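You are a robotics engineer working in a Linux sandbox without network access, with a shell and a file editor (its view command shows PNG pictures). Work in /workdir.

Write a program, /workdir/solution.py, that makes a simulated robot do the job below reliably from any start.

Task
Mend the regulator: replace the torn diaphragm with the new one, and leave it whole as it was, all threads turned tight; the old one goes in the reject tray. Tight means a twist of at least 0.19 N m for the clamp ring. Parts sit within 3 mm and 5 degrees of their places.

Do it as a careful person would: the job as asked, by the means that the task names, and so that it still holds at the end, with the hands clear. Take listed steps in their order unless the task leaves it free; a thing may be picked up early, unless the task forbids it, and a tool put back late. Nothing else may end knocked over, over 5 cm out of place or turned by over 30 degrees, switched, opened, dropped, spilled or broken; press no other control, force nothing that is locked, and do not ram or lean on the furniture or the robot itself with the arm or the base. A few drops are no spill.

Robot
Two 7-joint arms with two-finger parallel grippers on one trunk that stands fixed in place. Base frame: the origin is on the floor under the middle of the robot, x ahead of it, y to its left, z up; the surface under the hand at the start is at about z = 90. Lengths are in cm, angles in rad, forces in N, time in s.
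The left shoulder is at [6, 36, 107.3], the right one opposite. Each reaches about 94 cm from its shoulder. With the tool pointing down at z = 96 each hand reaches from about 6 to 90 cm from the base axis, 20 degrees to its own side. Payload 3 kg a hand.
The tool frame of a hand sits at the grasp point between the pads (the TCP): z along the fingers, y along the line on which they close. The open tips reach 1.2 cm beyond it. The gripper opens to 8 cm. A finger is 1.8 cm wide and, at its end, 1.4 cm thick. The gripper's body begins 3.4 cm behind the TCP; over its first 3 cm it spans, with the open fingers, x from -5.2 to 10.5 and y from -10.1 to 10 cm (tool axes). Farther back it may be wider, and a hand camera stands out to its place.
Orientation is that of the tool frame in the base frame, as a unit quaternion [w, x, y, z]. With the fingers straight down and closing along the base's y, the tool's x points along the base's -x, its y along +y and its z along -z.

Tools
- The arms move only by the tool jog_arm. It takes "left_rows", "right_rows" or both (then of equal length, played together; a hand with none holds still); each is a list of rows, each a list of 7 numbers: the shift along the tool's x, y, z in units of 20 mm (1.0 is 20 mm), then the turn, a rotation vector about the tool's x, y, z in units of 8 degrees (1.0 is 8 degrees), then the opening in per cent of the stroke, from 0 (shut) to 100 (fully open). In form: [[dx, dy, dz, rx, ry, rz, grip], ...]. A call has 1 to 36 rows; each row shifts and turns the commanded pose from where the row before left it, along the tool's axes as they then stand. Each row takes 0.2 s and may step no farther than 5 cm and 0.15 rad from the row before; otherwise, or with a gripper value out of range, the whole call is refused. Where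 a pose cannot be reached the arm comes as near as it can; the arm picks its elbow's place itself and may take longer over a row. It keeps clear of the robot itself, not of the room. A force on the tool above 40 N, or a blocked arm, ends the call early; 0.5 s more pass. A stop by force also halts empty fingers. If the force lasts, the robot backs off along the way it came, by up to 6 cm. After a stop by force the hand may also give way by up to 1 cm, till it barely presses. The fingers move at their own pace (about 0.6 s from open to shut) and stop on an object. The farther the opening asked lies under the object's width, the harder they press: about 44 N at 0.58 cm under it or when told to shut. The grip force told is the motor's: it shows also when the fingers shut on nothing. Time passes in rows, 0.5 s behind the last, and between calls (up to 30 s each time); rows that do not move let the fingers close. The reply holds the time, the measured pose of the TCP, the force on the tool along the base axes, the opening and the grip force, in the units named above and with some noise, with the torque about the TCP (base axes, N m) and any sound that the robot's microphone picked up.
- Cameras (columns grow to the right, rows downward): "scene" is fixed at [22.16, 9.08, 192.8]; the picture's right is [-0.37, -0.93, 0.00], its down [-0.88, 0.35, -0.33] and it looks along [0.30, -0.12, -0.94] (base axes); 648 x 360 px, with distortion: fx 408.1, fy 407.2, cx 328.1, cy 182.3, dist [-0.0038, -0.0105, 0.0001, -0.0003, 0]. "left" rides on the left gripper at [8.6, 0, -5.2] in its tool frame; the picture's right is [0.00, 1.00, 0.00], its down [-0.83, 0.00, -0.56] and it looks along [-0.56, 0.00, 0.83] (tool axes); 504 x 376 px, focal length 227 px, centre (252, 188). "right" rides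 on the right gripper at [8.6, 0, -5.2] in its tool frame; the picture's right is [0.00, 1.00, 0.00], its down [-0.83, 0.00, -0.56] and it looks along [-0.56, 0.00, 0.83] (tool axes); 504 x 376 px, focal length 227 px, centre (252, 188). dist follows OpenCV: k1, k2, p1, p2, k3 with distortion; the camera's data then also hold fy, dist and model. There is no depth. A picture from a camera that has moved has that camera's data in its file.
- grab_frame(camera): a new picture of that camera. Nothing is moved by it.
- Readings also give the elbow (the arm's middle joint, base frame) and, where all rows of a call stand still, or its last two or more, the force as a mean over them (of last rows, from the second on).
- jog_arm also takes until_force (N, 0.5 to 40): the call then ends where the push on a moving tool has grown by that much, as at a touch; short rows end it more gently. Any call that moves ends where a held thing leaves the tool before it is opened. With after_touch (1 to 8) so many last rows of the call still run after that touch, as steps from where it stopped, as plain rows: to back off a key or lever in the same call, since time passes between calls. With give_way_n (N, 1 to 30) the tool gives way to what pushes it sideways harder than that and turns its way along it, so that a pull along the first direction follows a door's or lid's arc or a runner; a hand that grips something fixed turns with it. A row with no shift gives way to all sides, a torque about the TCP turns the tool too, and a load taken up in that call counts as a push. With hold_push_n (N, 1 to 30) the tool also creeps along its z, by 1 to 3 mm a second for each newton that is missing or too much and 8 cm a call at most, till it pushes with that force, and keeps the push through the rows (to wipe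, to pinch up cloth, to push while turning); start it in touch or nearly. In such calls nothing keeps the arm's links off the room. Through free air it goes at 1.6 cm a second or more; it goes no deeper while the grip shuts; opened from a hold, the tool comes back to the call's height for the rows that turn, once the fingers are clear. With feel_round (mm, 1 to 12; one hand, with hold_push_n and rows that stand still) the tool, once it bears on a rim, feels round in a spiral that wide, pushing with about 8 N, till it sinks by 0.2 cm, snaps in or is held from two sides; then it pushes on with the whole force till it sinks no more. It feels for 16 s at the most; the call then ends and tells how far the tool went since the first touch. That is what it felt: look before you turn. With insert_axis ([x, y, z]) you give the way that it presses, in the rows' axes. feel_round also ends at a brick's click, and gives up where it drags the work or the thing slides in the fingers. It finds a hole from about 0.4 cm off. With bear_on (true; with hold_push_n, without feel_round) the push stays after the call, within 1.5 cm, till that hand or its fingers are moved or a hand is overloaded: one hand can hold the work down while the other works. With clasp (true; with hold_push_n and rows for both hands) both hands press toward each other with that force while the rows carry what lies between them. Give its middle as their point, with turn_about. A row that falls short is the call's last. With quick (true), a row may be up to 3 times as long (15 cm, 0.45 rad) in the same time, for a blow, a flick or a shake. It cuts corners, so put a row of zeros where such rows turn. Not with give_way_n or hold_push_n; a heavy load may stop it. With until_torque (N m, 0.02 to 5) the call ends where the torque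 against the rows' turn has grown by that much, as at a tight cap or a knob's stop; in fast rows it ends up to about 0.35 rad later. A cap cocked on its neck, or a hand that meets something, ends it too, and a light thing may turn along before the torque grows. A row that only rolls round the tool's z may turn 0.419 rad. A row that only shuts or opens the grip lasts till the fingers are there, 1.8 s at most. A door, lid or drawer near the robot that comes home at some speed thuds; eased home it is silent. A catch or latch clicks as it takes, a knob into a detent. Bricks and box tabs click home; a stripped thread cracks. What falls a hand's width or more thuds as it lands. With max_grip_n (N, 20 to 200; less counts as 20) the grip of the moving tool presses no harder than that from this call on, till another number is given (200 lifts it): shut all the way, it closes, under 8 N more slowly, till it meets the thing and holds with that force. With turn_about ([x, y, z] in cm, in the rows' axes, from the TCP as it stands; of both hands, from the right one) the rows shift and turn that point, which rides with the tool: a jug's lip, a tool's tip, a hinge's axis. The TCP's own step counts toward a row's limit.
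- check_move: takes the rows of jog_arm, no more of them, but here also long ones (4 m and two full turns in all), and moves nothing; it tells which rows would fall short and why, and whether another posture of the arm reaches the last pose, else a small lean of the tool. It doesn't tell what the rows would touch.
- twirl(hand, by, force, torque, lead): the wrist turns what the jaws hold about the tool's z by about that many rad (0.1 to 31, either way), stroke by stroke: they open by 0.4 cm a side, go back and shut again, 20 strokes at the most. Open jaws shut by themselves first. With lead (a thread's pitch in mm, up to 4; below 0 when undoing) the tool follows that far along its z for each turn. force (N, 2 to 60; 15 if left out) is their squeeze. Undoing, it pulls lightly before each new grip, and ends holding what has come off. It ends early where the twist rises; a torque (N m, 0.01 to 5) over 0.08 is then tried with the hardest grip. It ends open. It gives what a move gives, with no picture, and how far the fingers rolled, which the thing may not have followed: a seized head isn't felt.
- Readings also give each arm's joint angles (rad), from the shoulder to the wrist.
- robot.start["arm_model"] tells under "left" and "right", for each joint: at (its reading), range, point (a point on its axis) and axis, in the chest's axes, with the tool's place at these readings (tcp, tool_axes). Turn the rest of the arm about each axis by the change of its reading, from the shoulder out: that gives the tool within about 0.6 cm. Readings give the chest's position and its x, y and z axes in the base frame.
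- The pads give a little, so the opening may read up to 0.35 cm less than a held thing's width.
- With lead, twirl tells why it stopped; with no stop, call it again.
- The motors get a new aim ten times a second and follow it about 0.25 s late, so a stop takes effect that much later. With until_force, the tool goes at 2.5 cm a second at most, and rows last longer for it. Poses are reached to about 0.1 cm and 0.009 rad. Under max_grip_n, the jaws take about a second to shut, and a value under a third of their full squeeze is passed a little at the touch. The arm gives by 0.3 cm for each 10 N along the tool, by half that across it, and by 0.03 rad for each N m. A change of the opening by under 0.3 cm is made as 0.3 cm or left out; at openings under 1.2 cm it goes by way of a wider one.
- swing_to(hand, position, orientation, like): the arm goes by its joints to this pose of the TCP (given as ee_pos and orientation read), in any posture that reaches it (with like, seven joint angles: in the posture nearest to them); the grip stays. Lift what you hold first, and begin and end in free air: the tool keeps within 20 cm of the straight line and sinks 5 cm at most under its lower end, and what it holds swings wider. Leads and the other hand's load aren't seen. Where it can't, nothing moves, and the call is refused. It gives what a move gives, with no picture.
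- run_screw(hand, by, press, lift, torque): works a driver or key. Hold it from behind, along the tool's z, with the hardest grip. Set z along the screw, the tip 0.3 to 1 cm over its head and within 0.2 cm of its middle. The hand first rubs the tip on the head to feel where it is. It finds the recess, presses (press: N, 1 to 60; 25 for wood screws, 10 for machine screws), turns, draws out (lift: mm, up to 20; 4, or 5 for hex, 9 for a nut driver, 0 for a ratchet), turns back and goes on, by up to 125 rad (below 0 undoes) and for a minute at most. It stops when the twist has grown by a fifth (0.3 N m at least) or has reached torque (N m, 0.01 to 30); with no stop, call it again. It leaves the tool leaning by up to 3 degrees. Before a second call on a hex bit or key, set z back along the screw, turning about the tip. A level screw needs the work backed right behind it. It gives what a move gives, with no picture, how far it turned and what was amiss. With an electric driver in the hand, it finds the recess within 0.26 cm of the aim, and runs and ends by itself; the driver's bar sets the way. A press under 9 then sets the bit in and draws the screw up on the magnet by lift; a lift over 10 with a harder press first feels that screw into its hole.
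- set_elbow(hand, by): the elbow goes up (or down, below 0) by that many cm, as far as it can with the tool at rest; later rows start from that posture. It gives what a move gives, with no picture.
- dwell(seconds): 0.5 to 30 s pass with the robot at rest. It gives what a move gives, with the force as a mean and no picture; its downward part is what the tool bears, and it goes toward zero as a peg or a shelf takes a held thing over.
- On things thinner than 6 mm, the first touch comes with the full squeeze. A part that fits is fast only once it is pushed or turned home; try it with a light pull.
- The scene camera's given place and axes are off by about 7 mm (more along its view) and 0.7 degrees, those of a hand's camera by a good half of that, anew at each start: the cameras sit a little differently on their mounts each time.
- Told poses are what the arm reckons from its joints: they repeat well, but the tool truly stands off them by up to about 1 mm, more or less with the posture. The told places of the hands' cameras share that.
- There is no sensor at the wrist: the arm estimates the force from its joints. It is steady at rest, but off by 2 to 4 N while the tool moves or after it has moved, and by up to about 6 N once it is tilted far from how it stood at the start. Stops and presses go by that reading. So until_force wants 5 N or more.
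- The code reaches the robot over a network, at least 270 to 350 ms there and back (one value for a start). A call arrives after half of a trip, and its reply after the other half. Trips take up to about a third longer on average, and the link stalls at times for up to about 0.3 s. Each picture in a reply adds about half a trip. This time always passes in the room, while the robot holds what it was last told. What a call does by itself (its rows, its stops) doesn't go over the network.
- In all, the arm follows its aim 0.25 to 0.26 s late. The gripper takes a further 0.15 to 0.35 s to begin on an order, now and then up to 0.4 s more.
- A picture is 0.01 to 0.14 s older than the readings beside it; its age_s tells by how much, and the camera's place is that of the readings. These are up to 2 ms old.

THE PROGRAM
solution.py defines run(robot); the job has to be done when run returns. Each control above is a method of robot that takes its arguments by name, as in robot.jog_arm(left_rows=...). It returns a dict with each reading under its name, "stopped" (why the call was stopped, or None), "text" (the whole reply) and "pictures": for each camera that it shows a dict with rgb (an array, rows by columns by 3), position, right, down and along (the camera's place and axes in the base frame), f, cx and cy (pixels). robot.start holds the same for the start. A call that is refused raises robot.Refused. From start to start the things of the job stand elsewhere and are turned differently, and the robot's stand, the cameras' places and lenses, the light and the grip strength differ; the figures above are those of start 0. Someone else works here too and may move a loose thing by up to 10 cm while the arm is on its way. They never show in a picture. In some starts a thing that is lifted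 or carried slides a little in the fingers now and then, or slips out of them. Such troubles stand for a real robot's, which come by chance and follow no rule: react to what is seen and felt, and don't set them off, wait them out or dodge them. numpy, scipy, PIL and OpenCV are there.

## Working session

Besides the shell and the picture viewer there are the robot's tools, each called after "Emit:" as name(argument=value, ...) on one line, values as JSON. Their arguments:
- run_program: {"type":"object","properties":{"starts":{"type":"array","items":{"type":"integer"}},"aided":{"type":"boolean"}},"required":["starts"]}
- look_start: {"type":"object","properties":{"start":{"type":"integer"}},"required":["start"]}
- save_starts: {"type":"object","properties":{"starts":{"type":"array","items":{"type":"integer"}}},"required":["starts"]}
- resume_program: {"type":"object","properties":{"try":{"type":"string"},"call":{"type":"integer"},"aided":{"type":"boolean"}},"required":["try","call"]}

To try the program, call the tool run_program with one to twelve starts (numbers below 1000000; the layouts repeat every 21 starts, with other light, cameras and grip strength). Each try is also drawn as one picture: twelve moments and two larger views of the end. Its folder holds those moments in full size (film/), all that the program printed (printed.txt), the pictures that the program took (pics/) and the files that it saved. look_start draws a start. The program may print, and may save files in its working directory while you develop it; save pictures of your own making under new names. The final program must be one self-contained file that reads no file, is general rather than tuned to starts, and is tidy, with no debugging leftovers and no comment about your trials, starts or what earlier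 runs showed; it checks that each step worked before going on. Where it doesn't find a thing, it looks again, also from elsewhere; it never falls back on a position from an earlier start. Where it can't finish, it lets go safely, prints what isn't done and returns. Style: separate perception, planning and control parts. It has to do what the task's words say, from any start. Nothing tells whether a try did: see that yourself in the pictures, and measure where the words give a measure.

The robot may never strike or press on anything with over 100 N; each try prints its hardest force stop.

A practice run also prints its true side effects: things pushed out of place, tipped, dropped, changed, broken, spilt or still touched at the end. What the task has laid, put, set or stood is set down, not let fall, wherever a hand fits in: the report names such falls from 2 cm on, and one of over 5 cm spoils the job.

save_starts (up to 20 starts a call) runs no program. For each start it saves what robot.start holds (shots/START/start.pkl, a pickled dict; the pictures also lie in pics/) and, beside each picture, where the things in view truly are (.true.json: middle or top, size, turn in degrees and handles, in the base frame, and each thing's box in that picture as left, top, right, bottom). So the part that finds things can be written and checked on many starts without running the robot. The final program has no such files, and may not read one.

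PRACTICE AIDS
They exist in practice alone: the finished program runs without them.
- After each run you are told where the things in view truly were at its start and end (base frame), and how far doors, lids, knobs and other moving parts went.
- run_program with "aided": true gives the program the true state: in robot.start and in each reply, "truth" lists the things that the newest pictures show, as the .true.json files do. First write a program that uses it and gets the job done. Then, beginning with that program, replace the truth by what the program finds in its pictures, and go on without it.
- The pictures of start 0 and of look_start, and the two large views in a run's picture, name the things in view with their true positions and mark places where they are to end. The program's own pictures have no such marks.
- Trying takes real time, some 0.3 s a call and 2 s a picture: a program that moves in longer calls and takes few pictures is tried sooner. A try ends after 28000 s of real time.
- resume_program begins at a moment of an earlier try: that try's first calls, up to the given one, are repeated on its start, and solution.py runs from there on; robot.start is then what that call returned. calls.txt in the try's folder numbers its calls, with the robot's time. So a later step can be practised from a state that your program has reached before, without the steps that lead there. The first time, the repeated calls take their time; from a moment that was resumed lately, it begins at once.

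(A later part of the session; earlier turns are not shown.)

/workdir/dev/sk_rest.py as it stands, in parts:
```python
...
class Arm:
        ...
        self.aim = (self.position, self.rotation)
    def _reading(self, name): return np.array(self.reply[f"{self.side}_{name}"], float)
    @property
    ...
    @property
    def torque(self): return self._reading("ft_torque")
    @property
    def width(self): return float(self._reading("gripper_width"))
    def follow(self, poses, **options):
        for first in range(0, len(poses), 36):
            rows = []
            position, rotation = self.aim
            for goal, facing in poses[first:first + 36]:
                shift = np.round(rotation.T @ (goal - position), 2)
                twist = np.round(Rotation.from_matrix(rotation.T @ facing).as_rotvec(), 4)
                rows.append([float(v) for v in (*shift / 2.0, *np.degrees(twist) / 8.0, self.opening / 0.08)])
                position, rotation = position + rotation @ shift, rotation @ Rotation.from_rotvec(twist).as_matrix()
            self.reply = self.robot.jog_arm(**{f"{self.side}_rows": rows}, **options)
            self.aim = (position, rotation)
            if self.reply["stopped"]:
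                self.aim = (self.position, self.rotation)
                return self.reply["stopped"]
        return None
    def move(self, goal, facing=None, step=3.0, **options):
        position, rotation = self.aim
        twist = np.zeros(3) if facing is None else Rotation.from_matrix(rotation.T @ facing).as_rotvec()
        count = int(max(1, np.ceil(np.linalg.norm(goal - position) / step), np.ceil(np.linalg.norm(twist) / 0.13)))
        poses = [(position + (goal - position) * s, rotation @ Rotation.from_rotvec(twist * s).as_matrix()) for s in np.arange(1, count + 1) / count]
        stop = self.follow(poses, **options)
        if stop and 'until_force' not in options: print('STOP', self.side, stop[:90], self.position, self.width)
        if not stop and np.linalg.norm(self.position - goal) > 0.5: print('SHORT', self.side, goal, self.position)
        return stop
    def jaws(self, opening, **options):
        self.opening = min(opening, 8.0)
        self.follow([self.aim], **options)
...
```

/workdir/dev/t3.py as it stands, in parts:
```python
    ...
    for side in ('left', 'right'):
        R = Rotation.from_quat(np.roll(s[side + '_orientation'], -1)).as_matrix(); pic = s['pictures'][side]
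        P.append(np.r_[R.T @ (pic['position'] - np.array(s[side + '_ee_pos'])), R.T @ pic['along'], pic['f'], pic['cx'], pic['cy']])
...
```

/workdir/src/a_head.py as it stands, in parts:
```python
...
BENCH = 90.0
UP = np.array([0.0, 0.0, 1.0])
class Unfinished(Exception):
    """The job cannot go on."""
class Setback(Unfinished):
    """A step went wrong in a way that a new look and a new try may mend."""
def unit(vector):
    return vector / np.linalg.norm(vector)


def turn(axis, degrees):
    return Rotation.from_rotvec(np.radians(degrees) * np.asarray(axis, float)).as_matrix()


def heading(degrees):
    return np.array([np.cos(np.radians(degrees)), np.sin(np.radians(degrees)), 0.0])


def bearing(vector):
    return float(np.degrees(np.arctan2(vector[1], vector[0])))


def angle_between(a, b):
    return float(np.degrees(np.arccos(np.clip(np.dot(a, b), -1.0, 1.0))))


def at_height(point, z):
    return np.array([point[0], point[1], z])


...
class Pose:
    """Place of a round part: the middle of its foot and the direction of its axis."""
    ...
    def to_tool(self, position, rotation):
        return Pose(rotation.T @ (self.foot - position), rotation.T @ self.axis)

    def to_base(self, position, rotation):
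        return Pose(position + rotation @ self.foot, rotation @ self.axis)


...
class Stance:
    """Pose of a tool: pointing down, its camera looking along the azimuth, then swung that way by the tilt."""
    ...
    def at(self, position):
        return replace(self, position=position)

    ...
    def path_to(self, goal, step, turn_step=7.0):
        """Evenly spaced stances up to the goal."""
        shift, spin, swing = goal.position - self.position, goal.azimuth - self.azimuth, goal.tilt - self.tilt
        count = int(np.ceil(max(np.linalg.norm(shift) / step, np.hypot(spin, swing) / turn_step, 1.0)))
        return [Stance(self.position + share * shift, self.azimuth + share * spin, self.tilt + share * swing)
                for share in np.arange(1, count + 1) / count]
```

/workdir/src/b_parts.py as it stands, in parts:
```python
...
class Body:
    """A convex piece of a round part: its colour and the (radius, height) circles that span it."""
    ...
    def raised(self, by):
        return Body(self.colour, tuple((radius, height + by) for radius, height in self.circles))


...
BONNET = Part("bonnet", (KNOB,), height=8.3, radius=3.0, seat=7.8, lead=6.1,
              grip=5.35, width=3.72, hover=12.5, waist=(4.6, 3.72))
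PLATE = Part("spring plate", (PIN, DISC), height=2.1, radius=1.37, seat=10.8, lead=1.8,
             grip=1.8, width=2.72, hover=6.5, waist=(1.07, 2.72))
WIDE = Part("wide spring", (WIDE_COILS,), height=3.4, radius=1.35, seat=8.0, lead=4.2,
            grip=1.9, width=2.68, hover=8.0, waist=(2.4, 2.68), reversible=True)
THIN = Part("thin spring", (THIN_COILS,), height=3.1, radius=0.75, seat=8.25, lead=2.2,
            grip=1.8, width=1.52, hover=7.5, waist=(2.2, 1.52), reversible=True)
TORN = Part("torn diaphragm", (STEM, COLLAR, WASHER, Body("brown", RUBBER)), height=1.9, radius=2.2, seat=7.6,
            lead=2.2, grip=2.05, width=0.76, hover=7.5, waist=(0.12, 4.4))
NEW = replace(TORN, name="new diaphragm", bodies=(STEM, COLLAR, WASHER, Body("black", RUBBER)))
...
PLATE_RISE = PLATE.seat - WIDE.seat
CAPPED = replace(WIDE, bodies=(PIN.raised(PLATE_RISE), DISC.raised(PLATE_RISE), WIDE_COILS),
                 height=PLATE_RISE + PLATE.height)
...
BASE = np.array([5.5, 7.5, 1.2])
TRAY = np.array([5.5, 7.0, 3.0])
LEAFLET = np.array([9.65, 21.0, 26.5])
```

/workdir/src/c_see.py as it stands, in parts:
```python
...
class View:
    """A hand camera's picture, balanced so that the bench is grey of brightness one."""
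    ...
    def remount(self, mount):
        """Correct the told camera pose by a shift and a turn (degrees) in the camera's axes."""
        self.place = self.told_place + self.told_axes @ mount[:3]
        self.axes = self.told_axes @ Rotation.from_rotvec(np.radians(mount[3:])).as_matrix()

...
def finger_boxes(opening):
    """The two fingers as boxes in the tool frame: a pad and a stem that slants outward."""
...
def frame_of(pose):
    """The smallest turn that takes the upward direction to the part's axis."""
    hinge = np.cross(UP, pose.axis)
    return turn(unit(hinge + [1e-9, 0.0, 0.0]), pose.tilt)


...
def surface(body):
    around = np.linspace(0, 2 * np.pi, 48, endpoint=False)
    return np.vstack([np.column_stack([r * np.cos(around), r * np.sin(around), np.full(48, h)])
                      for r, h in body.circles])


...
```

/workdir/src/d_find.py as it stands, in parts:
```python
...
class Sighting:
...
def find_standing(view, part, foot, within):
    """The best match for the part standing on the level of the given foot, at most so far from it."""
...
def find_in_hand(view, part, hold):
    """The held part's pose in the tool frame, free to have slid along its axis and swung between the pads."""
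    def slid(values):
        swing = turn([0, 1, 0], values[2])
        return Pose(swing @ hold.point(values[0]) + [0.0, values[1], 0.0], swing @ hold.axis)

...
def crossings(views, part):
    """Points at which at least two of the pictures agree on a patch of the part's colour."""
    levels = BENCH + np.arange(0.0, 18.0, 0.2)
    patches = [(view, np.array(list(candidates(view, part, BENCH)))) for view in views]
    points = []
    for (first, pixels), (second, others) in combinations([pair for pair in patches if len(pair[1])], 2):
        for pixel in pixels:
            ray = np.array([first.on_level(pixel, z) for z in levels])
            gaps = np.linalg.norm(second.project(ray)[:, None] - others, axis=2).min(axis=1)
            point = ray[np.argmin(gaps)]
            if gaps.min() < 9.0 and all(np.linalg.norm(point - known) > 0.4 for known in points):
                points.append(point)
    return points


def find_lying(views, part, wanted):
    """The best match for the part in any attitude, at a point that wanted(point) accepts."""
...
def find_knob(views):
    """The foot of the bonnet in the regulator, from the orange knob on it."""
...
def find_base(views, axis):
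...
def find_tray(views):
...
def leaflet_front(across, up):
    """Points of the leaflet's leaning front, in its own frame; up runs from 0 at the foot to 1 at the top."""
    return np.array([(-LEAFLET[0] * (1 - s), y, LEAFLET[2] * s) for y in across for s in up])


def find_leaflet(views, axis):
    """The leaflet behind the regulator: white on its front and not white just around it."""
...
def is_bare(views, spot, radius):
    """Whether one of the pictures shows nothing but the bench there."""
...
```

```bash
cd /workdir && cat > src/e_plan.py <<'EOF'


# ======================================================================================
# Planning
# ======================================================================================

SHOULDER = {"left": np.array([6.0, 36.0, 107.3]), "right": np.array([6.0, -36.0, 107.3])}
WRIST_REACH = 68.5
TILTS = (0, 5, 10, 15, 20)
JAW_PLAY = 1.6      # how much wider than a part the jaws open around it
LEANING = 7.0       # a part that is tilted more than this does not stand

# Palm, camera and wrist as boxes in the tool frame.
HAND = np.array([((-5.2, -10.4, -12.0), (5.2, 10.4, -3.4)),
                 ((5.2, -4.5, -10.0), (10.5, 4.5, -3.6)),
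                 ((-6.0, -6.0, -32.0), (6.0, 6.0, -12.0))])
HAND_CORNERS = np.array([corner for box in HAND for corner in product(*box.T)])


def outward(side, point):
    return bearing(point - SHOULDER[side])


def azimuths(side, point):
    """The azimuths that the wrist takes easily at this point."""
    return 10 * round(outward(side, point) / 10) + np.arange(-100, 101, 10)


def within_reach(side, stance):
    along = stance.rotation[:, 2]
    flange = stance.position - 20.7 * along - SHOULDER[side]
    return np.linalg.norm(flange - 8.8 * unit(flange - along * (flange @ along))) <= WRIST_REACH


def tips_below(tilt):
    """How far the lowest corner of the fingers lies under the grasp point."""
    return 1.2 * np.cos(np.radians(tilt)) + 0.9 * abs(np.sin(np.radians(tilt)))


def clearance(stance, opening, points, load=None):
    """The gap between the hand, with its load, and the obstacle points; for its body also the bench."""
    boxes = np.concatenate([HAND, finger_boxes(opening)] + ([] if load is None else [[load]]))
    rotation = stance.rotation
    local = (points - stance.position) @ rotation
    local = local[np.all(np.abs(local[:, :2]) < 15.0, axis=1)][:, None]
    outside = np.maximum(boxes[:, 0] - local, local - boxes[:, 1])
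    gaps = np.linalg.norm(np.maximum(outside, 0), axis=2) + np.minimum(outside.max(axis=2), 0)
    return min(gaps.min(initial=4.0), stance.position[2] + (HAND_CORNERS @ rotation[2]).min() - BENCH)


def shape_points(part, pose):
    """Points on the skin of a part."""
    bodies = [Body("", ((part.radius, h),)) for h in np.linspace(0, part.height, int(part.height) + 2)]
    if len(part.bodies) > 1 and part is not CAPPED:
        bodies = part.bodies
    return pose.foot + np.vstack([surface(body)[::4] for body in bodies]) @ frame_of(pose).T


def top_points(box, half_x, half_y, top):
    xs, ys = (np.linspace(-half, half, int(2 * half / 1.2) + 2) for half in (half_x, half_y))
    return box.centre + np.array(list(product(xs, ys, [top]))) @ turn(UP, box.azimuth).T


class Layout:
    """Where things are, as far as they have been seen."""

    def __init__(self, base, tray, leaflet, views):
        self.base, self.tray, self.leaflet, self.views = base, tray, leaflet, views
        self.poses = {}
        self.capped = True      # whether the plate is on the wide spring
        self.shunned = []       # spots of the bench that turned out to be taken

    @property
    def axis(self):
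        return self.base.centre

    def seat(self, part):
        return self.axis + part.seat * UP

    def form(self, part):
        return CAPPED if part is WIDE and self.capped else part

    def over_cup(self, point):
        return np.linalg.norm((point - self.axis)[:2]) < 3.0 and point[2] > BENCH + 6.0

    def in_tray(self, point):
        return np.all(np.abs((point - self.tray.centre) @ turn(UP, self.tray.azimuth)) < TRAY)

    def is_free(self, point):
        """Whether a loose part could be there: not in the regulator's pipes and not on the leaflet."""
        x, y, z = (point - self.axis) @ turn(UP, self.base.azimuth)
        depth, side, height = (point - self.leaflet.centre) @ turn(UP, self.leaflet.azimuth)
        in_pipes = abs(x) < 1.5 and abs(y) < 7.0 and 3.0 < z < 6.8
        printed = abs(side) < LEAFLET[1] and depth > LEAFLET[0] * (height / LEAFLET[2] - 1) - 0.4
        return not (in_pipes or printed)

    def obstacles(self, but=None, cup=True):
        """Points to stay clear of, without one part and, for work in the cup, without the regulator."""
        front = leaflet_front(np.linspace(-LEAFLET[1], LEAFLET[1], 22), np.linspace(0, 1, 14))
        points = [self.leaflet.centre + front @ turn(UP, self.leaflet.azimuth).T]
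        tray = top_points(self.tray, *TRAY)
        points.append(tray[[not self.in_tray(point + 0.05 * (point - self.tray.centre) - UP) for point in tray]])
        if cup:
            points += [top_points(self.base, *size) for size in REGULATOR] + self.shunned
        for part, pose in self.poses.items():
            carried = part is but or (part is PLATE and self.form(but) is CAPPED)
            if not carried and (cup or not self.over_cup(pose.foot)):
                points.append(shape_points(part, pose))
        return np.vstack(points)


def grasp(part, foot, azimuth, tilt):
    """The stance in which the jaws hold the part when it stands on this foot."""
    return Stance(foot + (part.grip + tips_below(tilt) - tips_below(0)) * UP, azimuth, tilt)


def rate_azimuths(side, stance, opening, rise, points):
    """Per azimuth in reach: how good it is to come down to the stance from so far above it."""
    rates = {}
    for azimuth in azimuths(side, stance.position):
        way = [replace(stance, azimuth=azimuth).raised(share * rise) for share in (0.0, 0.5, 1.0)]
        if within_reach(side, way[0]) and within_reach(side, way[-1]):
            gap = min(clearance(step, opening, points) for step in way)
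            rates[azimuth] = min(gap, 2.0) + 4 * min(gap - 0.4, 0) - abs(azimuth - outward(side, stance.position)) / 200
    return rates


def rate_grasps(layout, side, part, foot, tilt):
    points = layout.obstacles(but=part, cup=not layout.over_cup(foot))
    return rate_azimuths(side, grasp(part, foot, 0, tilt), part.width + JAW_PLAY, part.hover - part.grip, points)


@dataclass
class Carry:
    """How to move a standing part: one tilt for both ends, so that it stays upright."""
    rate: float
    tilt: float
    take_azimuth: float
    put_azimuth: float
    foot: np.ndarray


def plan_carry(layout, side, part, goals):
    """The best way to move the part to one of the goals, given as (preference, foot)."""
    plans = []
    for tilt in TILTS:
        takes = rate_grasps(layout, side, part, layout.poses[part].foot, tilt)
        for preference, foot in goals if takes else ():
            puts = rate_grasps(layout, side, part, foot, tilt)
            plans += [Carry(preference + takes[a] + puts[b] - abs(a - b) / 500 - tilt / 20, tilt, a, b, foot)
                      for a, b in product(takes, puts) if part is not BONNET or a == b]
        if any(plan.rate > goals[0][0] + 3.0 - tilt / 20 for plan in plans):
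            break
    if not plans:
        raise Unfinished(f"the {side} hand does not reach the {part.name} or its place")
    return max(plans, key=lambda plan: plan.rate)


def free_spots(layout, part):
    """Bare spots of the bench to set the part on, best first, as (preference, foot).

    The old diaphragm needs one that the left hand reaches too, so the others keep to the right.
    The tall bonnet stands well aside.
    """
    points = layout.obstacles(but=part)
    points = points[points[:, 2] < BENCH + 9.0, :2]
    spots = []
    for dx, dy in product(np.arange(-9.0, 4.0, 2.0), np.arange(-44.0, 19.0 if part is TORN else 0.0, 2.0)):
        foot = layout.axis + [dx, dy, 0.0]
        room = np.linalg.norm(points - foot[:2], axis=1).min() - part.radius
        off = abs(np.hypot(dx, dy) - (36.0 if part is BONNET else 0.0))
        if room >= 2.5 and not layout.in_tray(foot):
            spots.append((0.5 * min(room, 6.0) - 0.04 * off, foot))

    def usable(foot):
        return is_bare(layout.views, foot, part.radius + 1.5) and all(
            within_reach(side, grasp(part, foot, outward(side, foot), 10).raised(part.hover - part.grip))
            for side in (("left", "right") if part is TORN else ("right",)))

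    chosen = []
    for preference, foot in sorted(spots, key=lambda spot: -spot[0]):
        if len(chosen) < 6 and all(np.linalg.norm(foot - other) > 3.0 for _, other in chosen) and usable(foot):
            chosen.append((preference, foot))
    if not chosen:
        raise Unfinished(f"there is no free spot for the {part.name}")
    return chosen


def plan_route(side, start, goal, opening, points, load):
    """Corners of a way up, across and down that is clear of the obstacles and no higher than needed."""
    best = None
    for lift, pull in sorted(product(np.arange(0.0, 27.0, 1.5), (0.0, 7.0, 14.0)), key=sum):
        z = max(start.position[2], goal.position[2]) + lift
        first, last = (end.at(at_height(end.position, z)) for end in (start, goal))
        middle = Stance((first.position + last.position) / 2 - [pull, 0.0, 0.0],
                        (first.azimuth + last.azimuth) / 2, (first.tilt + last.tilt) / 2)
        way = first.path_to(middle, 2.0, 12.0) + middle.path_to(last, 2.0, 12.0)
        gap = min(clearance(step, opening, points, load) for step in way)
        rate = min(gap, 1.3) - (lift + pull) / 30 - 0.4 * sum(not within_reach(side, end) for end in (first, middle, last))
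        if best is None or rate > best[0]:
            best = (rate, [first, middle, last, goal] if pull else [first, last, goal])
        if best[0] >= 1.3 - (lift + pull) / 30:
            break
    return best[1]


def viewpoint(layout, side, point, height, swing):
    """A clear stance from which the hand sees the point, about so high over it and turned by the swing."""
    points, ahead = layout.obstacles(), outward(side, point)
    for rise, back, share in sorted(product(range(0, 21, 2), range(0, 25, 3), (1.0, 0.6)), key=lambda way: way[0] + way[1] - 20 * way[2]):
        for tilt in TILTS:
            stance = Stance(point + (height + rise) * UP - back * heading(ahead), ahead + share * swing, tilt)
            if within_reach(side, stance):
                if clearance(stance, 8.0, points) > 1.5:
                    return stance
                break
    return None


@dataclass
class Righting:
    """How to take a leaning or fallen part, and at which tilt of the tool it is nearest to upright."""
    rate: float
    pose: Pose
    take: Stance
    width: float
    put_tilt: float


def lowest(part, hold, stance):
    """Height of the held part's lowest point."""
    return shape_points(part, hold.to_base(stance.position, stance.rotation))[:, 2].min()


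def plan_rightings(layout, side, part):
    """Ways, best first, to swing the part toward upright about the line on which the jaws close."""
    seen = layout.poses[part]
    ground = max(shape_points(part, seen)[:, 2].min(), BENCH)
    points = layout.obstacles(but=part)
    plans = []
    for pose in [seen] + part.reversible * [Pose(seen.point(part.height), -seen.axis)]:
        height, width = part.waist if pose.tilt > 45 else (part.grip - 0.4, part.width)
        ahead = outward(side, pose.foot)
        for sense, tilt in product((1, -1), range(-45, 30, 5)):
            offset = (bearing(sense * pose.axis) - ahead + 180) % 360 - 180
            take = Stance(pose.point(height), ahead + offset, tilt)
            take = take.at(take.position - 0.4 * take.rotation[:, 2])
            take = take.raised(max(ground + 0.12 + tips_below(tilt) - take.position[2], 0.0))
            if abs(offset) > 130 or not within_reach(side, take):
                continue
            gap = min(clearance(take.raised(rise), width + JAW_PLAY, points) for rise in (0.0, 2.0, 4.0))
            hold = pose.to_tool(take.position, take.rotation)
            for left in np.arange(0.0, pose.tilt, 3.0):
                put = Stance(np.zeros(3), 0.0, tilt + sense * (pose.tilt - left))
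                put = put.raised(BENCH - lowest(part, hold, put))
                if clearance(put, width, np.empty((0, 3))) > 0.2 and put.position[2] - tips_below(put.tilt) > BENCH:
                    rate = min(gap, 0.8) + 5 * min(gap - 0.15, 0) - left / 8 - abs(offset) / 300 - abs(tilt) / 200
                    plans.append(Righting(rate, pose, take, width, put.tilt))
                    break
    return sorted(plans, key=lambda plan: -plan.rate)


def set_down_stances(layout, side, part, hold, tilt):
    """Stances, best first, in which the held part just touches a free spot of the bench."""
    points, rated = layout.obstacles(but=part), []
    for preference, foot in free_spots(layout, part):
        stance = Stance(foot, 0.0, tilt)
        stance = stance.raised(max(BENCH - lowest(part, hold, stance), tips_below(tilt) + 0.1))
        rated += [(preference + rate, replace(stance, azimuth=azimuth))
                  for azimuth, rate in rate_azimuths(side, stance, part.waist[1] + JAW_PLAY, 5.0, points).items()]
    return [stance for _, stance in sorted(rated, key=lambda item: -item[0])]
EOF
cat >> src/b_parts.py <<'EOF'
REGULATOR = (BASE, (1.2, 6.0, 6.2), (5.2, 2.1, 7.2), (3.0, 3.0, 7.2), (2.2, 2.2, 8.35))   # base, pipes, gauge, body, cup
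EOF
cat > src/f_control.py <<'EOF'


# ======================================================================================
# Control
# ======================================================================================

REST = {"left": Stance(np.array([42.0, 40.0, 125.0])), "right": Stance(np.array([42.0, -45.0, 125.0]))}


class Arm:
    """One arm with its hand and camera."""

    def __init__(self, robot, side):
        self.robot, self.side, self.reply = robot, side, robot.start
        self.aim = (self.position, self.rotation)
        self.stance = Stance(self.position, bearing(-self.rotation[:, 0]))
        self.opening = 8.0
        self.holding = None     # the opening at which the jaws took hold of a part
        colour = np.median(robot.start["pictures"][side]["rgb"].reshape(-1, 3), axis=0)
        self.cast, self.mount = (colour / colour.mean()).astype(np.float32), np.zeros(6)

    def reading(self, name):
        return np.array(self.reply[f"{self.side}_{name}"], float)

    @property
    def position(self):
        return self.reading("ee_pos")

    @property
    def rotation(self):
        return Rotation.from_quat(np.roll(self.reading("orientation"), -1)).as_matrix()

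    @property
    def width(self):
        return float(self.reading("gripper_width"))

    def rows(self, stances):
        """The rows that lead through the stances, and the pose at which they end."""
        (position, rotation), rows = self.aim, []
        for stance in stances:
            shift = np.round(rotation.T @ (stance.position - position), 2)
            twist = np.round(Rotation.from_matrix(rotation.T @ stance.rotation).as_rotvec(), 4)
            rows.append([float(value) for value in (*shift / 2.0, *np.degrees(twist) / 8.0, self.opening / 0.08)])
            position, rotation = position + rotation @ shift, rotation @ Rotation.from_rotvec(twist).as_matrix()
        return {f"{self.side}_rows": rows}, (position, rotation)

    def can_reach(self, corners):
        way = [step for start, goal in zip([self.stance] + corners, corners) for step in start.path_to(goal, 15.0, 25.0)]
        return "fall short" not in self.robot.check_move(**self.rows(way[:36])[0])["text"]

    def follow(self, stances, **options):
        """Go through the stances; tells whether a touch ended the move early."""
        for first in range(0, len(stances), 36):
            rows, self.aim = self.rows(stances[first:first + 36])
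            self.reply = self.robot.jog_arm(**rows, **options)
            self.stance = stances[first:first + 36][-1]
            stop = self.reply["stopped"]
            short = np.linalg.norm(self.position - self.stance.position) > 1.0
            if stop or short:
                self.settle(stances[first:first + 36])
            if self.holding and (self.width < self.holding - 0.4 or "left the tool" in (stop or "")):
                self.holding = None
                raise Setback("the part slipped out of the jaws")
            if stop and "until_force" in options:
                return True
            if stop or short:
                raise Setback(f"the {self.side} arm was held up: {stop or 'out of reach'}")
        return False

    def settle(self, stances):
        """Take the pose at which the arm stopped, somewhere along the stances, as the new aim."""
        self.aim = (self.position, self.rotation)
        nearest = min(stances, key=lambda stance: np.linalg.norm(stance.rotation - self.rotation))
        around = [replace(nearest, azimuth=nearest.azimuth + spin, tilt=nearest.tilt + swing)
                  for spin, swing in product(range(-30, 31, 2), repeat=2)]
        self.stance = min(around, key=lambda stance: np.linalg.norm(stance.rotation - self.rotation)).at(self.position)

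    def move(self, *corners, step=3.0, **options):
        way = [stance for start, goal in zip((self.stance,) + corners, corners)
               for stance in start.path_to(goal, step) + [goal]]
        return self.follow(way, **options)

    def open(self, opening):
        self.opening, self.holding = min(opening, 8.0), None
        self.follow([self.stance])

    def shut(self, squeeze=200):
        self.opening = 0.0
        self.follow([self.stance], max_grip_n=squeeze)

    def swing(self, stance, posture):
        """Go by the joints to the stance, in the posture nearest to the given one."""
        quaternion = np.roll(Rotation.from_matrix(stance.rotation).as_quat(), 1)
        self.reply = self.robot.swing_to(hand=self.side, position=stance.position.tolist(),
                                         orientation=quaternion.tolist(), like=posture)
        self.aim, self.stance = (stance.position, stance.rotation), stance
        if self.reply["stopped"] or np.linalg.norm(self.position - stance.position) > 2.0:
            self.settle([stance])
            raise Unfinished(f"the {self.side} arm could not swing round")

    def look(self):
        picture = self.robot.grab_frame(camera=self.side)["pictures"][self.side]
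        return View(picture, self.width, self.cast, self.mount)

    def calibrate(self, stances, foot):
        """Look at the knob from the stances, correct the camera by that and return the regulator's axis."""
        views = []
        for stance in stances:
            self.move(stance, stance)
            views.append(self.look())
        foot, mount, support = calibrate(views, foot)
        if support < 0.6:
            raise Unfinished(f"the {self.side} hand does not see the knob clearly")
        self.mount = mount
        return at_height(foot, BENCH)


class Handler:
    """Finds, takes and sets down the loose parts with one arm."""

    def __init__(self, arm, layout):
        self.arm, self.layout = arm, layout
        self.part = self.hold = None    # the part in the jaws and its pose in the tool frame

    def travel(self, goal):
        self.arm.move(*self.route(goal), step=2.0 if self.part else 3.0)

    def route(self, goal):
        load = None
        if self.part:
            skin = shape_points(self.layout.form(self.part), self.hold)
            load = (skin.min(axis=0), skin.max(axis=0))
        opening = max(self.arm.width, self.arm.opening)
        return plan_route(self.arm.side, self.arm.stance, goal, opening, self.layout.obstacles(but=self.part), load)

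    def note(self, part, sighting):
        self.layout.poses[part] = sighting.pose
        if part is WIDE:
            self.layout.capped = sighting.part is CAPPED
            if self.layout.capped:
                self.layout.poses[PLATE] = Pose(sighting.pose.point(PLATE_RISE), sighting.pose.axis)

    def observe(self, part, azimuth, tilt):
        """Look down at the part where it should stand; tells whether it does, and else finds where it is."""
        due = self.layout.poses[part].foot
        self.travel(Stance(due + part.hover * UP, azimuth, tilt))
        view, within = self.arm.look(), 11.0 if due[2] < BENCH + 1.0 else 0.5
        sighting = max((find_standing(view, form, due, within) for form in forms(part)), key=lambda s: s.likeness)
        shift = np.linalg.norm(sighting.pose.foot - due)
        if sighting.likeness > 0.65 and (shift < 0.35 or due[2] < BENCH + 1.0):
            self.note(part, sighting)
            return shift < 0.35
        self.search(part)
        return False

    def circle(self, part, point, height, wanted):
        """Look at the point from three sides for the part, in whatever attitude."""
        views = []
        for swing in (-55, 0, 55):
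            stance = viewpoint(self.layout, self.arm.side, point, height, swing)
            if stance:
                self.travel(stance)
                views.append(self.arm.look())
        found = [find_lying(views, form, wanted) for form in forms(part)]
        return max(filter(None, found), key=lambda sighting: sighting.likeness, default=None)

    def search(self, part):
        """Find a part that is not where it was: first around that place, then along the bench."""
        layout, rejected = self.layout, []
        last = layout.poses.pop(part).point(part.bodies[-1].middle) if part in layout.poses else layout.axis
        aside = (-25, 0, -45, 20) if self.arm.side == "right" else (20, 0)
        stations = [(last, 9.0)] + [(at_height(last, BENCH), 20.0)] + [(layout.axis + [-4, dy, 0], 22.0) for dy in aside]
        self.arm.open(8.0)
        for point, height in stations:
            rough = self.circle(part, point, height, lambda at: layout.is_free(at) and all(
                np.linalg.norm(at - other) > 1.5 for other in rejected))
            if rough is None or rough.likeness < 0.45:
                continue
            point = rough.pose.point(part.bodies[-1].middle)
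            close = self.circle(part, point, 8.0, lambda at: layout.is_free(at) and np.linalg.norm(at - point) < 6.0)
            if close and close.likeness > 0.62:
                self.note(part, replace(close, pose=tidy(layout, part, close.pose)))
                return
            rejected.append(point)
        raise Unfinished(f"the {part.name} is nowhere to be seen")

    def take(self, part, pose, stance, width):
        arm = self.arm
        arm.open(width + JAW_PLAY)
        if arm.move(stance, step=0.5, until_force=12):
            raise Setback(f"the fingers met something on their way to the {part.name}")
        arm.shut()
        if abs(arm.width - width) > 0.35:
            raise Setback(f"the jaws missed the {part.name}")
        arm.holding, self.part = arm.width, part
        self.hold = pose.to_tool(arm.position, arm.rotation)
        self.hold.foot[1] = 0.0
        if arm.move(stance.raised(part.lead if self.layout.over_cup(pose.foot) else 2.0), step=0.5, until_force=20):
            raise Setback(f"the {part.name} does not come off")

    def check_hold(self):
        """Look at the held part; tells whether it still hangs straight, and notes how far it has slid."""
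        sighting = find_in_hand(self.arm.look(), self.layout.form(self.part), self.hold)
        if sighting.likeness < 0.4 or angle_between(sighting.pose.axis, self.hold.axis) > 3.5:
            return False
        slide = (sighting.pose.foot - self.hold.foot) @ self.hold.axis
        if abs(slide) > 0.25:
            self.hold = Pose(self.hold.point(slide), self.hold.axis)
        return True

    def held_pose(self):
        return self.hold.to_base(self.arm.position, self.arm.rotation)

    def release(self):
        arm, part = self.arm, self.part
        self.note(part, Sighting(self.layout.form(part), tidy(self.layout, part, self.held_pose()), 1.0))
        self.part = None
        arm.open(arm.width + JAW_PLAY)
        arm.move(arm.stance.raised(3.0), step=1.0)

    def put(self, foot, azimuth, tilt):
        """Set the held part down, or into its seat, feeling for the way in where it meets an edge."""
        arm, part, seat = self.arm, self.part, self.layout.over_cup(foot)
        stance, lead = Stance(foot, azimuth, tilt), part.lead if seat else 1.5
        self.travel(stance.at(foot - stance.rotation @ self.hold.foot).raised(lead + 1.0))
        if not self.check_hold():
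            raise Setback(f"the {part.name} has turned in the jaws")
        stance = stance.at(foot - stance.rotation @ self.hold.foot)
        arm.move(stance.raised(lead), step=0.5)
        stance = stance.at(stance.position + 0.5 * at_height(foot - self.held_pose().foot, 0.0))
        offsets = [radius * heading(azimuth + 180 * side + 60 * k) for radius in (0.14, 0.28) for k in range(3) for side in (0, 1)]
        for offset in [0.0] + seat * offsets:
            goal = stance.at(stance.position + offset)
            arm.move(goal.at(at_height(goal.position, arm.stance.position[2])))
            arm.move(goal.raised(-0.15), step=0.2, until_force=9)
            if self.held_pose().foot[2] - foot[2] < (0.25 if seat else 0.6):
                self.release()
                self.note(part, Sighting(self.layout.form(part), Pose(foot), 1.0))
                return
            arm.move(arm.stance.raised(0.6), step=0.5)
        if not seat:
            self.layout.shunned.append(shape_points(part, Pose(foot)))
        raise Setback(f"the {part.name} does not go down into its place")

    def lay_down(self, tilt):
        """Lower the held part onto a free spot of the bench, with the tool at this tilt, and let go."""
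        arm = self.arm
        for stance in set_down_stances(self.layout, arm.side, self.part, self.hold, tilt)[:40]:
            corners = self.route(stance.raised(3.0))
            if arm.can_reach(corners + [stance]):
                arm.move(*corners, step=2.0)
                arm.move(stance.raised(-0.1), step=0.2, until_force=7)
                self.release()
                return
        raise Unfinished(f"there is no way to set the {self.part.name} down")

    def recover(self):
        """After a setback: get clear, with empty jaws."""
        arm = self.arm
        try:
            if self.part and arm.holding:
                arm.move(arm.stance.raised(1.0), step=0.5)
                self.lay_down(arm.stance.tilt)
                return
        except Setback:
            pass
        if self.part:
            self.layout.poses[self.part] = Pose(at_height(arm.position, BENCH))
            self.part = None
        arm.open(arm.width + JAW_PLAY)
        arm.move(arm.stance.raised(3.0), step=1.0)

    def stand_up(self, part):
        for plan in plan_rightings(self.layout, self.arm.side, part)[:12]:
            corners = self.route(plan.take.raised(4.0))
            if self.arm.can_reach(corners + [plan.take]):
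                self.arm.move(*corners)
                self.take(part, plan.pose, plan.take, plan.width)
                self.lay_down(plan.put_tilt)
                self.search(part)
                return
        raise Unfinished(f"the fallen {part.name} is out of reach")

    def bring(self, part, goals, arrived):
        """Move the part to one of goals() until it is seen at a pose that arrived(pose) accepts."""
        layout, failures = self.layout, 0
        for _ in range(24):
            try:
                if layout.poses[part].tilt > LEANING:
                    self.stand_up(part)
                    continue
                plan = plan_carry(layout, self.arm.side, part, goals())
                self.arm.open(part.width + 3.0)
                if not self.observe(part, plan.take_azimuth, plan.tilt):
                    continue
                pose = layout.poses[part]
                if arrived(pose):
                    return
                self.take(part, pose, grasp(part, pose.foot, plan.take_azimuth, plan.tilt), part.width)
                self.put(plan.foot, plan.put_azimuth, plan.tilt)
                if self.observe(part, plan.put_azimuth, plan.tilt) and arrived(layout.poses[part]):
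                    return
            except Setback as setback:
                print(f"Trying again: {setback}.")
                self.recover()
                failures += 1
                if failures > 5:
                    break
        raise Unfinished(f"the {part.name} would not go where it belongs")


class Ring:
    """Turns the clamp ring with the left hand, from the side, stroke by stroke."""

    WIDTH = 6.0
    PITCH = 0.15
    TIGHT_HEIGHT = BENCH + 8.8      # of the grasp point
    SWEEP = (-20.0, 50.0)           # azimuths between which the hand swings about the axis
    TURN_PER_TORQUE = 1.72          # degrees by which the arm gives for each N m
    TIGHT = 0.3                     # N m over the twist of the running thread
    SIDE_POSTURE = [0.44, 0.4, 0.41, 1.96, -1.57, 1.06, -0.94]
    TOP_POSTURE = [0.134, -0.312, 0.115, 1.737, 0.035, 1.717, 0.248]

    def __init__(self, arm, layout):
        self.arm, self.layout = arm, layout
        self.axis = None        # the regulator's axis as this arm finds it
        self.undone = 0.0       # degrees from tight
        self.thread = 0.0       # degrees from tight to free
        self.engaged = False    # whether the arm is in its sideways posture

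    def stance(self, azimuth, up=0.0, back=0.0):
        """The hand pointing along the azimuth at the ring, 25 degrees down, its camera on top."""
        height = self.TIGHT_HEIGHT + self.PITCH * self.undone / 360 + up
        stance = Stance(at_height(self.layout.axis if self.axis is None else self.axis, height), azimuth + 180.0, -65.0)
        return stance.at(stance.position - 0.34 * stance.rotation[:, 2] - back * heading(azimuth))

    def sweep(self, to):
        start = self.arm.stance.azimuth - 180.0
        count = int(np.ceil(abs(to - start) / 6.0)) + 1
        self.arm.follow([self.stance(azimuth) for azimuth in np.linspace(start, to, count + 1)[1:]])

    def enter(self):
        arm, axis = self.arm, self.layout.axis
        arm.open(7.6)
        arm.move(Stance(axis + [-15.0, 18.0, 35.0]))
        arm.swing(Stance(axis + [-8.0, -3.0, 24.0], 200.0, -65.0), self.SIDE_POSTURE)
        self.engaged = True
        arm.move(self.stance(20, 8.0, 8.5))
        if self.axis is None:
            looks = [self.stance(*at) for at in ((20, 8.0, 8.5), (50, 3.0, 7.0), (15, 3.0, 5.0), (-20, 3.0, 7.0), (15, 0.5, 8.0))]
            self.axis = arm.calibrate(looks, self.layout.seat(BONNET))
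        arm.move(self.stance(15, 0.5, 8.0))
        arm.move(self.stance(15), step=1.5)

    def leave(self):
        arm, axis = self.arm, self.layout.axis
        arm.open(7.6)
        if np.linalg.norm((arm.position - axis)[:2]) < 2.0:
            self.sweep(20)
        arm.move(self.stance(20, 0.5, 8.0), step=1.5)
        arm.move(arm.stance.at(axis + [-10.0, -4.0, 26.0]))
        arm.swing(Stance(axis + [-15.0, 25.0, 35.0]), self.TOP_POSTURE)
        self.engaged = False

    def grip(self, azimuth, squeeze):
        self.arm.open(7.4)
        self.sweep(azimuth)
        self.arm.shut(squeeze)
        if abs(self.arm.width - self.WIDTH) > 0.5:
            raise Unfinished("the clamp ring is not where it should be")

    def comes_up(self):
        """Pull lightly on the held ring; tells whether it rises."""
        arm, azimuth = self.arm, self.arm.stance.azimuth - 180.0
        height, force = arm.position[2], arm.reading("force")[2]
        arm.follow([self.stance(azimuth, up) for up in (0.25, 0.5, 0.5, 0.5)])
        free = arm.position[2] - height > 0.3 and arm.reading("force")[2] - force > -7.0
        arm.follow([self.stance(azimuth, up) for up in (0.25, 0.0)])
        return free

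    def unscrew(self):
        first, last = self.SWEEP
        free = 0
        for _ in range(40):
            self.grip(first, 200)
            self.undone += 0.0 if free else last - first
            self.sweep(last)
            free = free + 1 if self.comes_up() else 0
            if free == 2:
                return
        raise Unfinished("the clamp ring does not come off")

    def twist(self):
        """The twist against tightening, by the arm's torque reading and by how far it gives, with their offsets."""
        give = bearing(self.arm.rotation[:, 2]) - (self.arm.stance.azimuth - 180.0)
        return (self.arm.reading("ft_torque")[2] + give / self.TURN_PER_TORQUE) / 2

    def screw_down(self):
        """Turn the ring until its twist stays well over that of free turning."""
        checks = np.linspace(*self.SWEEP[::-1], 6)
        usual, excess = {azimuth: [] for azimuth in checks[1:]}, []
        self.arm.open(7.4)
        self.sweep(checks[0])
        for azimuth in checks[1:]:
            self.sweep(azimuth)
            usual[azimuth].append(self.twist())
        for _ in range(40):
            self.grip(checks[0], 25 if self.undone > -200 else 200)
            for before, azimuth in zip(checks, checks[1:]):
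                self.sweep(azimuth)
                self.undone -= before - azimuth
                twist = self.twist()
                excess.append(twist - np.median(usual[azimuth]))
                usual[azimuth].append(twist)
                if len(excess) >= 3 and np.mean(excess[-3:]) > self.TIGHT and min(excess[-3:]) > self.TIGHT / 2:
                    return
            if self.undone < -700:
                break
        raise Unfinished("the clamp ring does not get tight")

    def undo(self):
        self.enter()
        self.unscrew()
        self.leave()

    def tighten(self):
        """Screw the ring down; if it binds long before it is as far down as it was, undo it and begin again."""
        self.enter()
        for _ in range(3):
            self.screw_down()
            if self.undone < 250:
                self.leave()
                return
            self.unscrew()
        raise Unfinished("the clamp ring binds before it is home")
EOF
cat >> src/e_plan.py <<'EOF'


def forms(part):
    return (CAPPED, WIDE) if part is WIDE else (part,)


def tidy(layout, part, pose):
    """The pose with a spring's upper end up and, if it is about upright, stood on what is under it."""
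    if part.reversible and pose.tilt > 90:
        pose = Pose(pose.point(part.height), -pose.axis)
    if pose.tilt > LEANING:
        return pose
    foot = pose.point(part.bodies[-1].middle) - part.bodies[-1].middle * UP
    level = min((BENCH, BENCH + TRAY_FLOOR, BENCH + part.seat), key=lambda z: abs(z - foot[2]))
    if level == BENCH + TRAY_FLOOR and not layout.in_tray(foot):
        level = BENCH
    return Pose(at_height(foot, level) if abs(level - foot[2]) < 0.35 else foot)
EOF
sed -i 's/^LEAFLET = np.array/TRAY_FLOOR = 0.4\nLEAFLET = np.array/' src/b_parts.py
cat > src/g_job.py <<'EOF'


# ======================================================================================
# The job
# ======================================================================================

class Job:
    def __init__(self, robot):
        self.left, self.right = Arm(robot, "left"), Arm(robot, "right")
        self.layout = self.ring = None
        self.handlers = {}

    def steps(self):
        return [("finding the regulator", self.survey),
                ("undoing the clamp ring", self.undo_ring),
                ("taking the regulator apart", self.dismantle),
                ("fitting the new diaphragm and the other parts", self.assemble),
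                ("tightening the clamp ring", self.tighten_ring),
                ("putting the torn diaphragm in the reject tray", self.discard)]

    def survey(self):
        """Look over the bench from more and more places until the fixed things are found."""
        self.left.move(REST["left"])
        views = [self.left.look()]
        foot = tray = leaflet = None
        for count, (x, y, azimuth) in enumerate(((52, -20, 0), (56, -2, 0), (48, 12, 10), (58, -32, 20), (60, -12, -30))):
            self.right.move(Stance(np.array([x, y, 124.0]), azimuth))
            views.insert(0, self.right.look())
            foot, tray = find_knob(views), find_tray(views)
            if count and foot is not None:
                leaflet = find_leaflet(views, at_height(foot, BENCH))
            if tray and leaflet:
                break
        else:
            raise Unfinished("the regulator, the tray or the leaflet is nowhere to be seen")
        axis = self.right.calibrate(knob_looks(foot), foot)
        for view in views[:-1]:
            view.remount(self.right.mount)
        self.layout = layout = Layout(find_base(views[:-1], axis), tray, find_leaflet(views, axis) or leaflet, views)
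        layout.poses = {part: Pose(layout.seat(part)) for part in (BONNET, PLATE, WIDE, THIN, TORN)}
        self.handlers = {arm.side: Handler(arm, layout) for arm in (self.left, self.right)}
        self.ring = Ring(self.left, layout)
        new = max((find_standing(view, NEW, axis, 60.0) for view in views[:-1]), key=lambda sighting: sighting.likeness)
        if new.likeness > 0.55 and layout.is_free(new.pose.foot):
            layout.poses[NEW] = new.pose
        else:
            self.handlers["right"].search(NEW)
        self.rest(self.right)

    def rest(self, arm):
        self.handlers[arm.side].travel(REST[arm.side])

    def undo_ring(self):
        self.ring.undo()
        self.rest(self.left)

    def dismantle(self):
        layout = self.layout
        for part in (BONNET, WIDE, PLATE, THIN, TORN):
            if part is not PLATE or not layout.capped:
                self.handlers["right"].bring(part, lambda: free_spots(layout, part),
                                             lambda pose: pose.foot[2] < BENCH + 0.3)

    def assemble(self):
        """Each part goes onto the one that guides it, and the diaphragm where the old one was."""
        layout = self.layout
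        for part, guide in ((NEW, None), (THIN, NEW), (WIDE, NEW), (PLATE, WIDE), (BONNET, None)):
            seat = at_height(layout.poses[guide].foot, BENCH + part.seat) if guide else layout.seat(part)
            if part is not PLATE or not layout.capped:
                self.handlers["right"].bring(part, lambda: [(0.0, seat)],
                                             lambda pose: np.linalg.norm(pose.foot - layout.seat(part)) < 0.3)
        self.rest(self.right)

    def tighten_ring(self):
        self.ring.tighten()

    def tray_floor(self):
        """Look at the tray again, as it may have been moved, and give the middle of its floor."""
        layout, handler = self.layout, self.handlers["left"]
        for swing in (0, -40, 40):
            stance = viewpoint(layout, "left", layout.tray.centre, 22.0, swing)
            if stance:
                handler.travel(stance)
                tray = find_tray([self.left.look()])
                if tray:
                    layout.tray = tray
                    return tray.centre + TRAY_FLOOR * UP
        raise Unfinished("the reject tray is nowhere to be seen")

    def discard(self):
        layout = self.layout
        for _ in range(3):
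            floor = self.tray_floor()
            if layout.in_tray(layout.poses[TORN].foot):
                self.rest(self.left)
                return
            self.handlers["left"].bring(TORN, lambda: [(0.0, floor)], lambda pose: layout.in_tray(pose.foot))
        raise Unfinished("the torn diaphragm is not in the tray")

    def stand_down(self):
        """Let go of whatever is held and take the hands away."""
        for side, handler in self.handlers.items():
            try:
                if side == "left" and self.ring.engaged:
                    self.ring.leave()
                if handler.part:
                    handler.recover()
                self.rest(handler.arm)
            except Unfinished as reason:
                print(f"The {side} hand could not get clear: {reason}.")


def run(robot):
    job = Job(robot)
    steps = job.steps()
    for index, (_, step) in enumerate(steps):
        try:
            step()
        except (Unfinished, robot.Refused) as reason:
            print(f"Stopped: {reason}. Not done: " + "; ".join(name for name, _ in steps[index:]) + ".")
            job.stand_down()
            return
    print("The regulator is mended.")
EOF
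cat >> src/e_plan.py <<'EOF'


def knob_looks(foot):
    """Stances around and over the knob, varied enough to calibrate the right hand's camera."""
    top = foot + BONNET.height * UP
    ahead, stances = outward("right", top), []
    for swing, offset in ((0, (0, 0, 10)), (-75, (0, 0, 4)), (-35, (-3, 0, 6)), (0, (0, 0, 4)),
                          (35, (2, 3, 6)), (75, (0, 0, 4)), (20, (0, -5, 8))):
        choices = (Stance(top + turn(UP, ahead + swing) @ offset - back * heading(ahead), ahead + swing, tilt)
                   for back, tilt in product(range(0, 30), (0, 10, 20)))
        stances.append(next(filter(lambda stance: within_reach("right", stance), choices), None))
    return [stance for stance in stances if stance]
EOF
grep -n "width\|ring" runs/022_start10/calls.txt | head -3; grep -rn "left_gripper_width\|w=\| w " runs/01[0-8]_start0/printed.txt | head -5
```

```text
runs/010_start0/printed.txt:1:go r t 572.2 p [ 59.97  -3.05 100.39] e [-0.03 -0.05 -0.11] er [ 0.1 -0.5  0. ] F [-0.9  0.1  0.4] T [-0.06  0.09  0.31] w 4.0 gf 0.0  
runs/010_start0/printed.txt:2:grip 0 r t 573.7 p [ 59.97  -3.07 100.4 ] e [-0.03 -0.07 -0.1 ] er [ 0.1 -0.5  0. ] F [-0.5  0.   0.2] T [-0.05  0.13  0.3 ] w 2.63 gf 43.8  
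runs/010_start0/printed.txt:3:go r t 574.8 p [ 59.97  -3.06 101.39] e [-0.03 -0.06 -0.11] er [ 0.1 -0.5  0. ] F [-0.5 -0.3 -1. ] T [-0.11  0.08  0.13] w 2.63 gf 43.3  
runs/010_start0/printed.txt:5:go r t 576.6 p [ 59.95  -3.07 102.87] e [-0.05 -0.07 -0.13] er [ 0.1 -0.5  0. ] F [ 0.   0.5 -1.1] T [-0.12  0.1   0.03] w 2.7 gf 44.0  
runs/010_start0/printed.txt:7:go r t 578.7 p [ 59.97  -3.06 105.48] e [-0.03 -0.06 -0.02] er [ 0.1 -0.5  0. ] F [ 1.4 -1.1 -2.3] T [-0.03  0.12  0.01] w 2.7 gf 43.8  
```

```bash
cd /workdir && grep -rhn " l t .* gf [1-9][0-9]" runs/00[5-9]_start0/printed.txt | cut -c1-200 | head -3
cat > dev/harness.py <<'EOF'


# ---- development harness
import pickle as _pickle, time as _time
np.set_printoptions(precision=2, suppress=True, linewidth=220)
_LOG, _STATE = [], dict(truth={}, t=0.0, depth=0)
_F = open('trace.txt', 'w')
_TN = {'bonnet': 'regulator bonnet'}
def _p(*a): print('%6.1f' % _STATE['t'], '  ' * _STATE['depth'] + ' '.join(str(x) for x in a), file=_F, flush=True)
def _s(x):
    if isinstance(x, Part): return x.name + ('+' if x is CAPPED else '')
    if isinstance(x, Pose): return 'P(%s t%.0f b%.0f)' % (x.foot, x.tilt, bearing(x.axis))
    if isinstance(x, Stance): return 'S(%s az%.0f t%.0f)' % (x.position, x.azimuth, x.tilt)
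    if isinstance(x, Sighting):
        t = _STATE['truth'].get(_TN.get(x.part.name, x.part.name))
        return 'Sight(%s %s L%.2f%s)' % (_s(x.part), _s(x.pose), x.likeness, '' if not t else ' true %s z%s t%s' % (t['centre'][:2], t['foot_top_z'][0], t['tilt']))
    if isinstance(x, Carry): return 'Carry(r%.1f t%d %d->%d %s)' % (x.rate, x.tilt, x.take_azimuth, x.put_azimuth, x.foot)
    if isinstance(x, (list, tuple)): return '[' + ' '.join(_s(i) for i in x[:4]) + ']'
    if isinstance(x, (float, np.floating)): return '%.2f' % x
    if isinstance(x, (np.ndarray, int, np.integer, str, bool, np.bool_, Box)) or x is None: return str(x)
    return ''
def _trace(owner, name, enter=True):
    f = getattr(owner, name) if owner else globals()[name]
    def g(*a, **k):
        if enter: _p(name, *[_s(x) for x in a])
        _STATE['depth'] += 1
        try: r = f(*a, **k)
        except Exception as e:
            _p('!!', name, type(e).__name__, str(e)[:200]); raise
        finally: _STATE['depth'] -= 1
        if r is not None or not enter: _p(name, '->', _s(r))
        return r
    setattr(owner, name, g) if owner else globals().__setitem__(name, g)
for _n in ('note', 'observe', 'search', 'take', 'put', 'lay_down', 'recover', 'stand_up', 'bring', 'release'): _trace(Handler, _n)
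for _n in ('circle', 'route'): _trace(Handler, _n, False)
for _n in ('undo', 'tighten', 'unscrew', 'screw_down', 'leave'): _trace(Ring, _n)
for _n in ('plan_carry', 'find_in_hand', 'calibrate', 'find_knob', 'find_tray', 'find_leaflet', 'find_base'): _trace(None, _n, False)
_trace(Arm, 'can_reach', False)
_twist = Ring.twist
_TW = open('twist.txt', 'w')
def _tw(self):
    r = _twist(self); print('%.0f az %.0f twist %.2f T %.2f w %.2f' % (self.undone, self.arm.stance.azimuth - 180, r, self.arm.reading('ft_torque')[2], self.arm.width), file=_TW, flush=True); return r
Ring.twist = _tw
_look = Arm.look
def _lk(self):
    v = _look(self); _LOG[-1].update(w=self.width, cast=self.cast, mount=self.mount); _p('look', len(_LOG) - 1, self.side); return v
Arm.look = _lk
class _Proxy:
    def __init__(s, robot): s.robot, s.start, s.Refused = robot, robot.start, robot.Refused; _STATE['truth'].update({t['name']: t for t in robot.start.get('truth') or [] if 'centre' in t})
    def __getattr__(s, name):
        def call(**k):
            r = getattr(s.robot, name)(**k)
            _STATE['t'] = r.get('time', _STATE['t'])
            if name == 'grab_frame':
                _STATE['truth'] = {t['name']: t for t in r.get('truth') or [] if 'centre' in t}
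                _LOG.append(dict(side=k['camera'], pic=r['pictures'][k['camera']], truth=r.get('truth'), t=_STATE['t']))
            side = 'left' if 'left_rows' in k or k.get('hand') == 'left' else 'right'
            if r.get('stopped'): _p('STOP', r['stopped'][:100], r.get(side + '_ee_pos'), r.get(side + '_force'), r.get(side + '_gripper_width'))
            elif name == 'jog_arm' and 'max_grip_n' in k and side == 'right': _p('shut', r[side + '_gripper_width'])
            return r
        return call
_run = run
def run(robot):
    try: (globals().get('experiment') or _run)(_Proxy(robot))
    finally: _pickle.dump(_LOG, open('log.pkl', 'wb'))
EOF
cat > build.sh <<'EOF'
#!/bin/bash
cd /workdir
cat src/[a-z]_*.py "$@" > solution.py && python -m pyflakes solution.py 2>/dev/null | head; python -c "import ast;ast.parse(open('/workdir/solution.py').read())" && wc -l solution.py
EOF
chmod +x build.sh; ./build.sh dev/harness.py; grep -rh "w [56]\.[0-9]* gf [1-9]" runs/0*/printed.txt | cut -c1-200 | head -3
```

```text
8:grip 0 l t 20.4 p [59.7  -2.93 98.94] e [-0.   -0.01  0.05] er [ 0.1 -0.1  0.1] F [ 0.5 -1.1 -0.9] T [-0.14 -0.12 -0.11] w 5.96 gf 25.9  
10:turn l t 22.5 p [59.69 -2.95 98.94] e [-0.    0.02  0.05] er [ 0.1  0.1 -0.7] F [-0.9  0.   0.4] T [-0.17 -0.06 -0.46] w 5.96 gf 26.5  
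12:turn l t 23.9 p [59.69 -3.03 98.96] e [-0.   -0.    0.07] er [ 0.   0.1 -0.1] F [-0.2 -0.4  2.7] T [-0.12  0.01 -0.31] w 5.96 gf 26.2  
1520 solution.py
grip 0 l t 20.4 p [59.7  -2.93 98.94] e [-0.   -0.01  0.05] er [ 0.1 -0.1  0.1] F [ 0.5 -1.1 -0.9] T [-0.14 -0.12 -0.11] w 5.96 gf 25.9  
turn l t 22.5 p [59.69 -2.95 98.94] e [-0.    0.02  0.05] er [ 0.1  0.1 -0.7] F [-0.9  0.   0.4] T [-0.17 -0.06 -0.46] w 5.96 gf 26.5  
turn l t 23.9 p [59.69 -3.03 98.96] e [-0.   -0.    0.07] er [ 0.   0.1 -0.1] F [-0.2 -0.4  2.7] T [-0.12  0.01 -0.31] w 5.96 gf 26.2  
```

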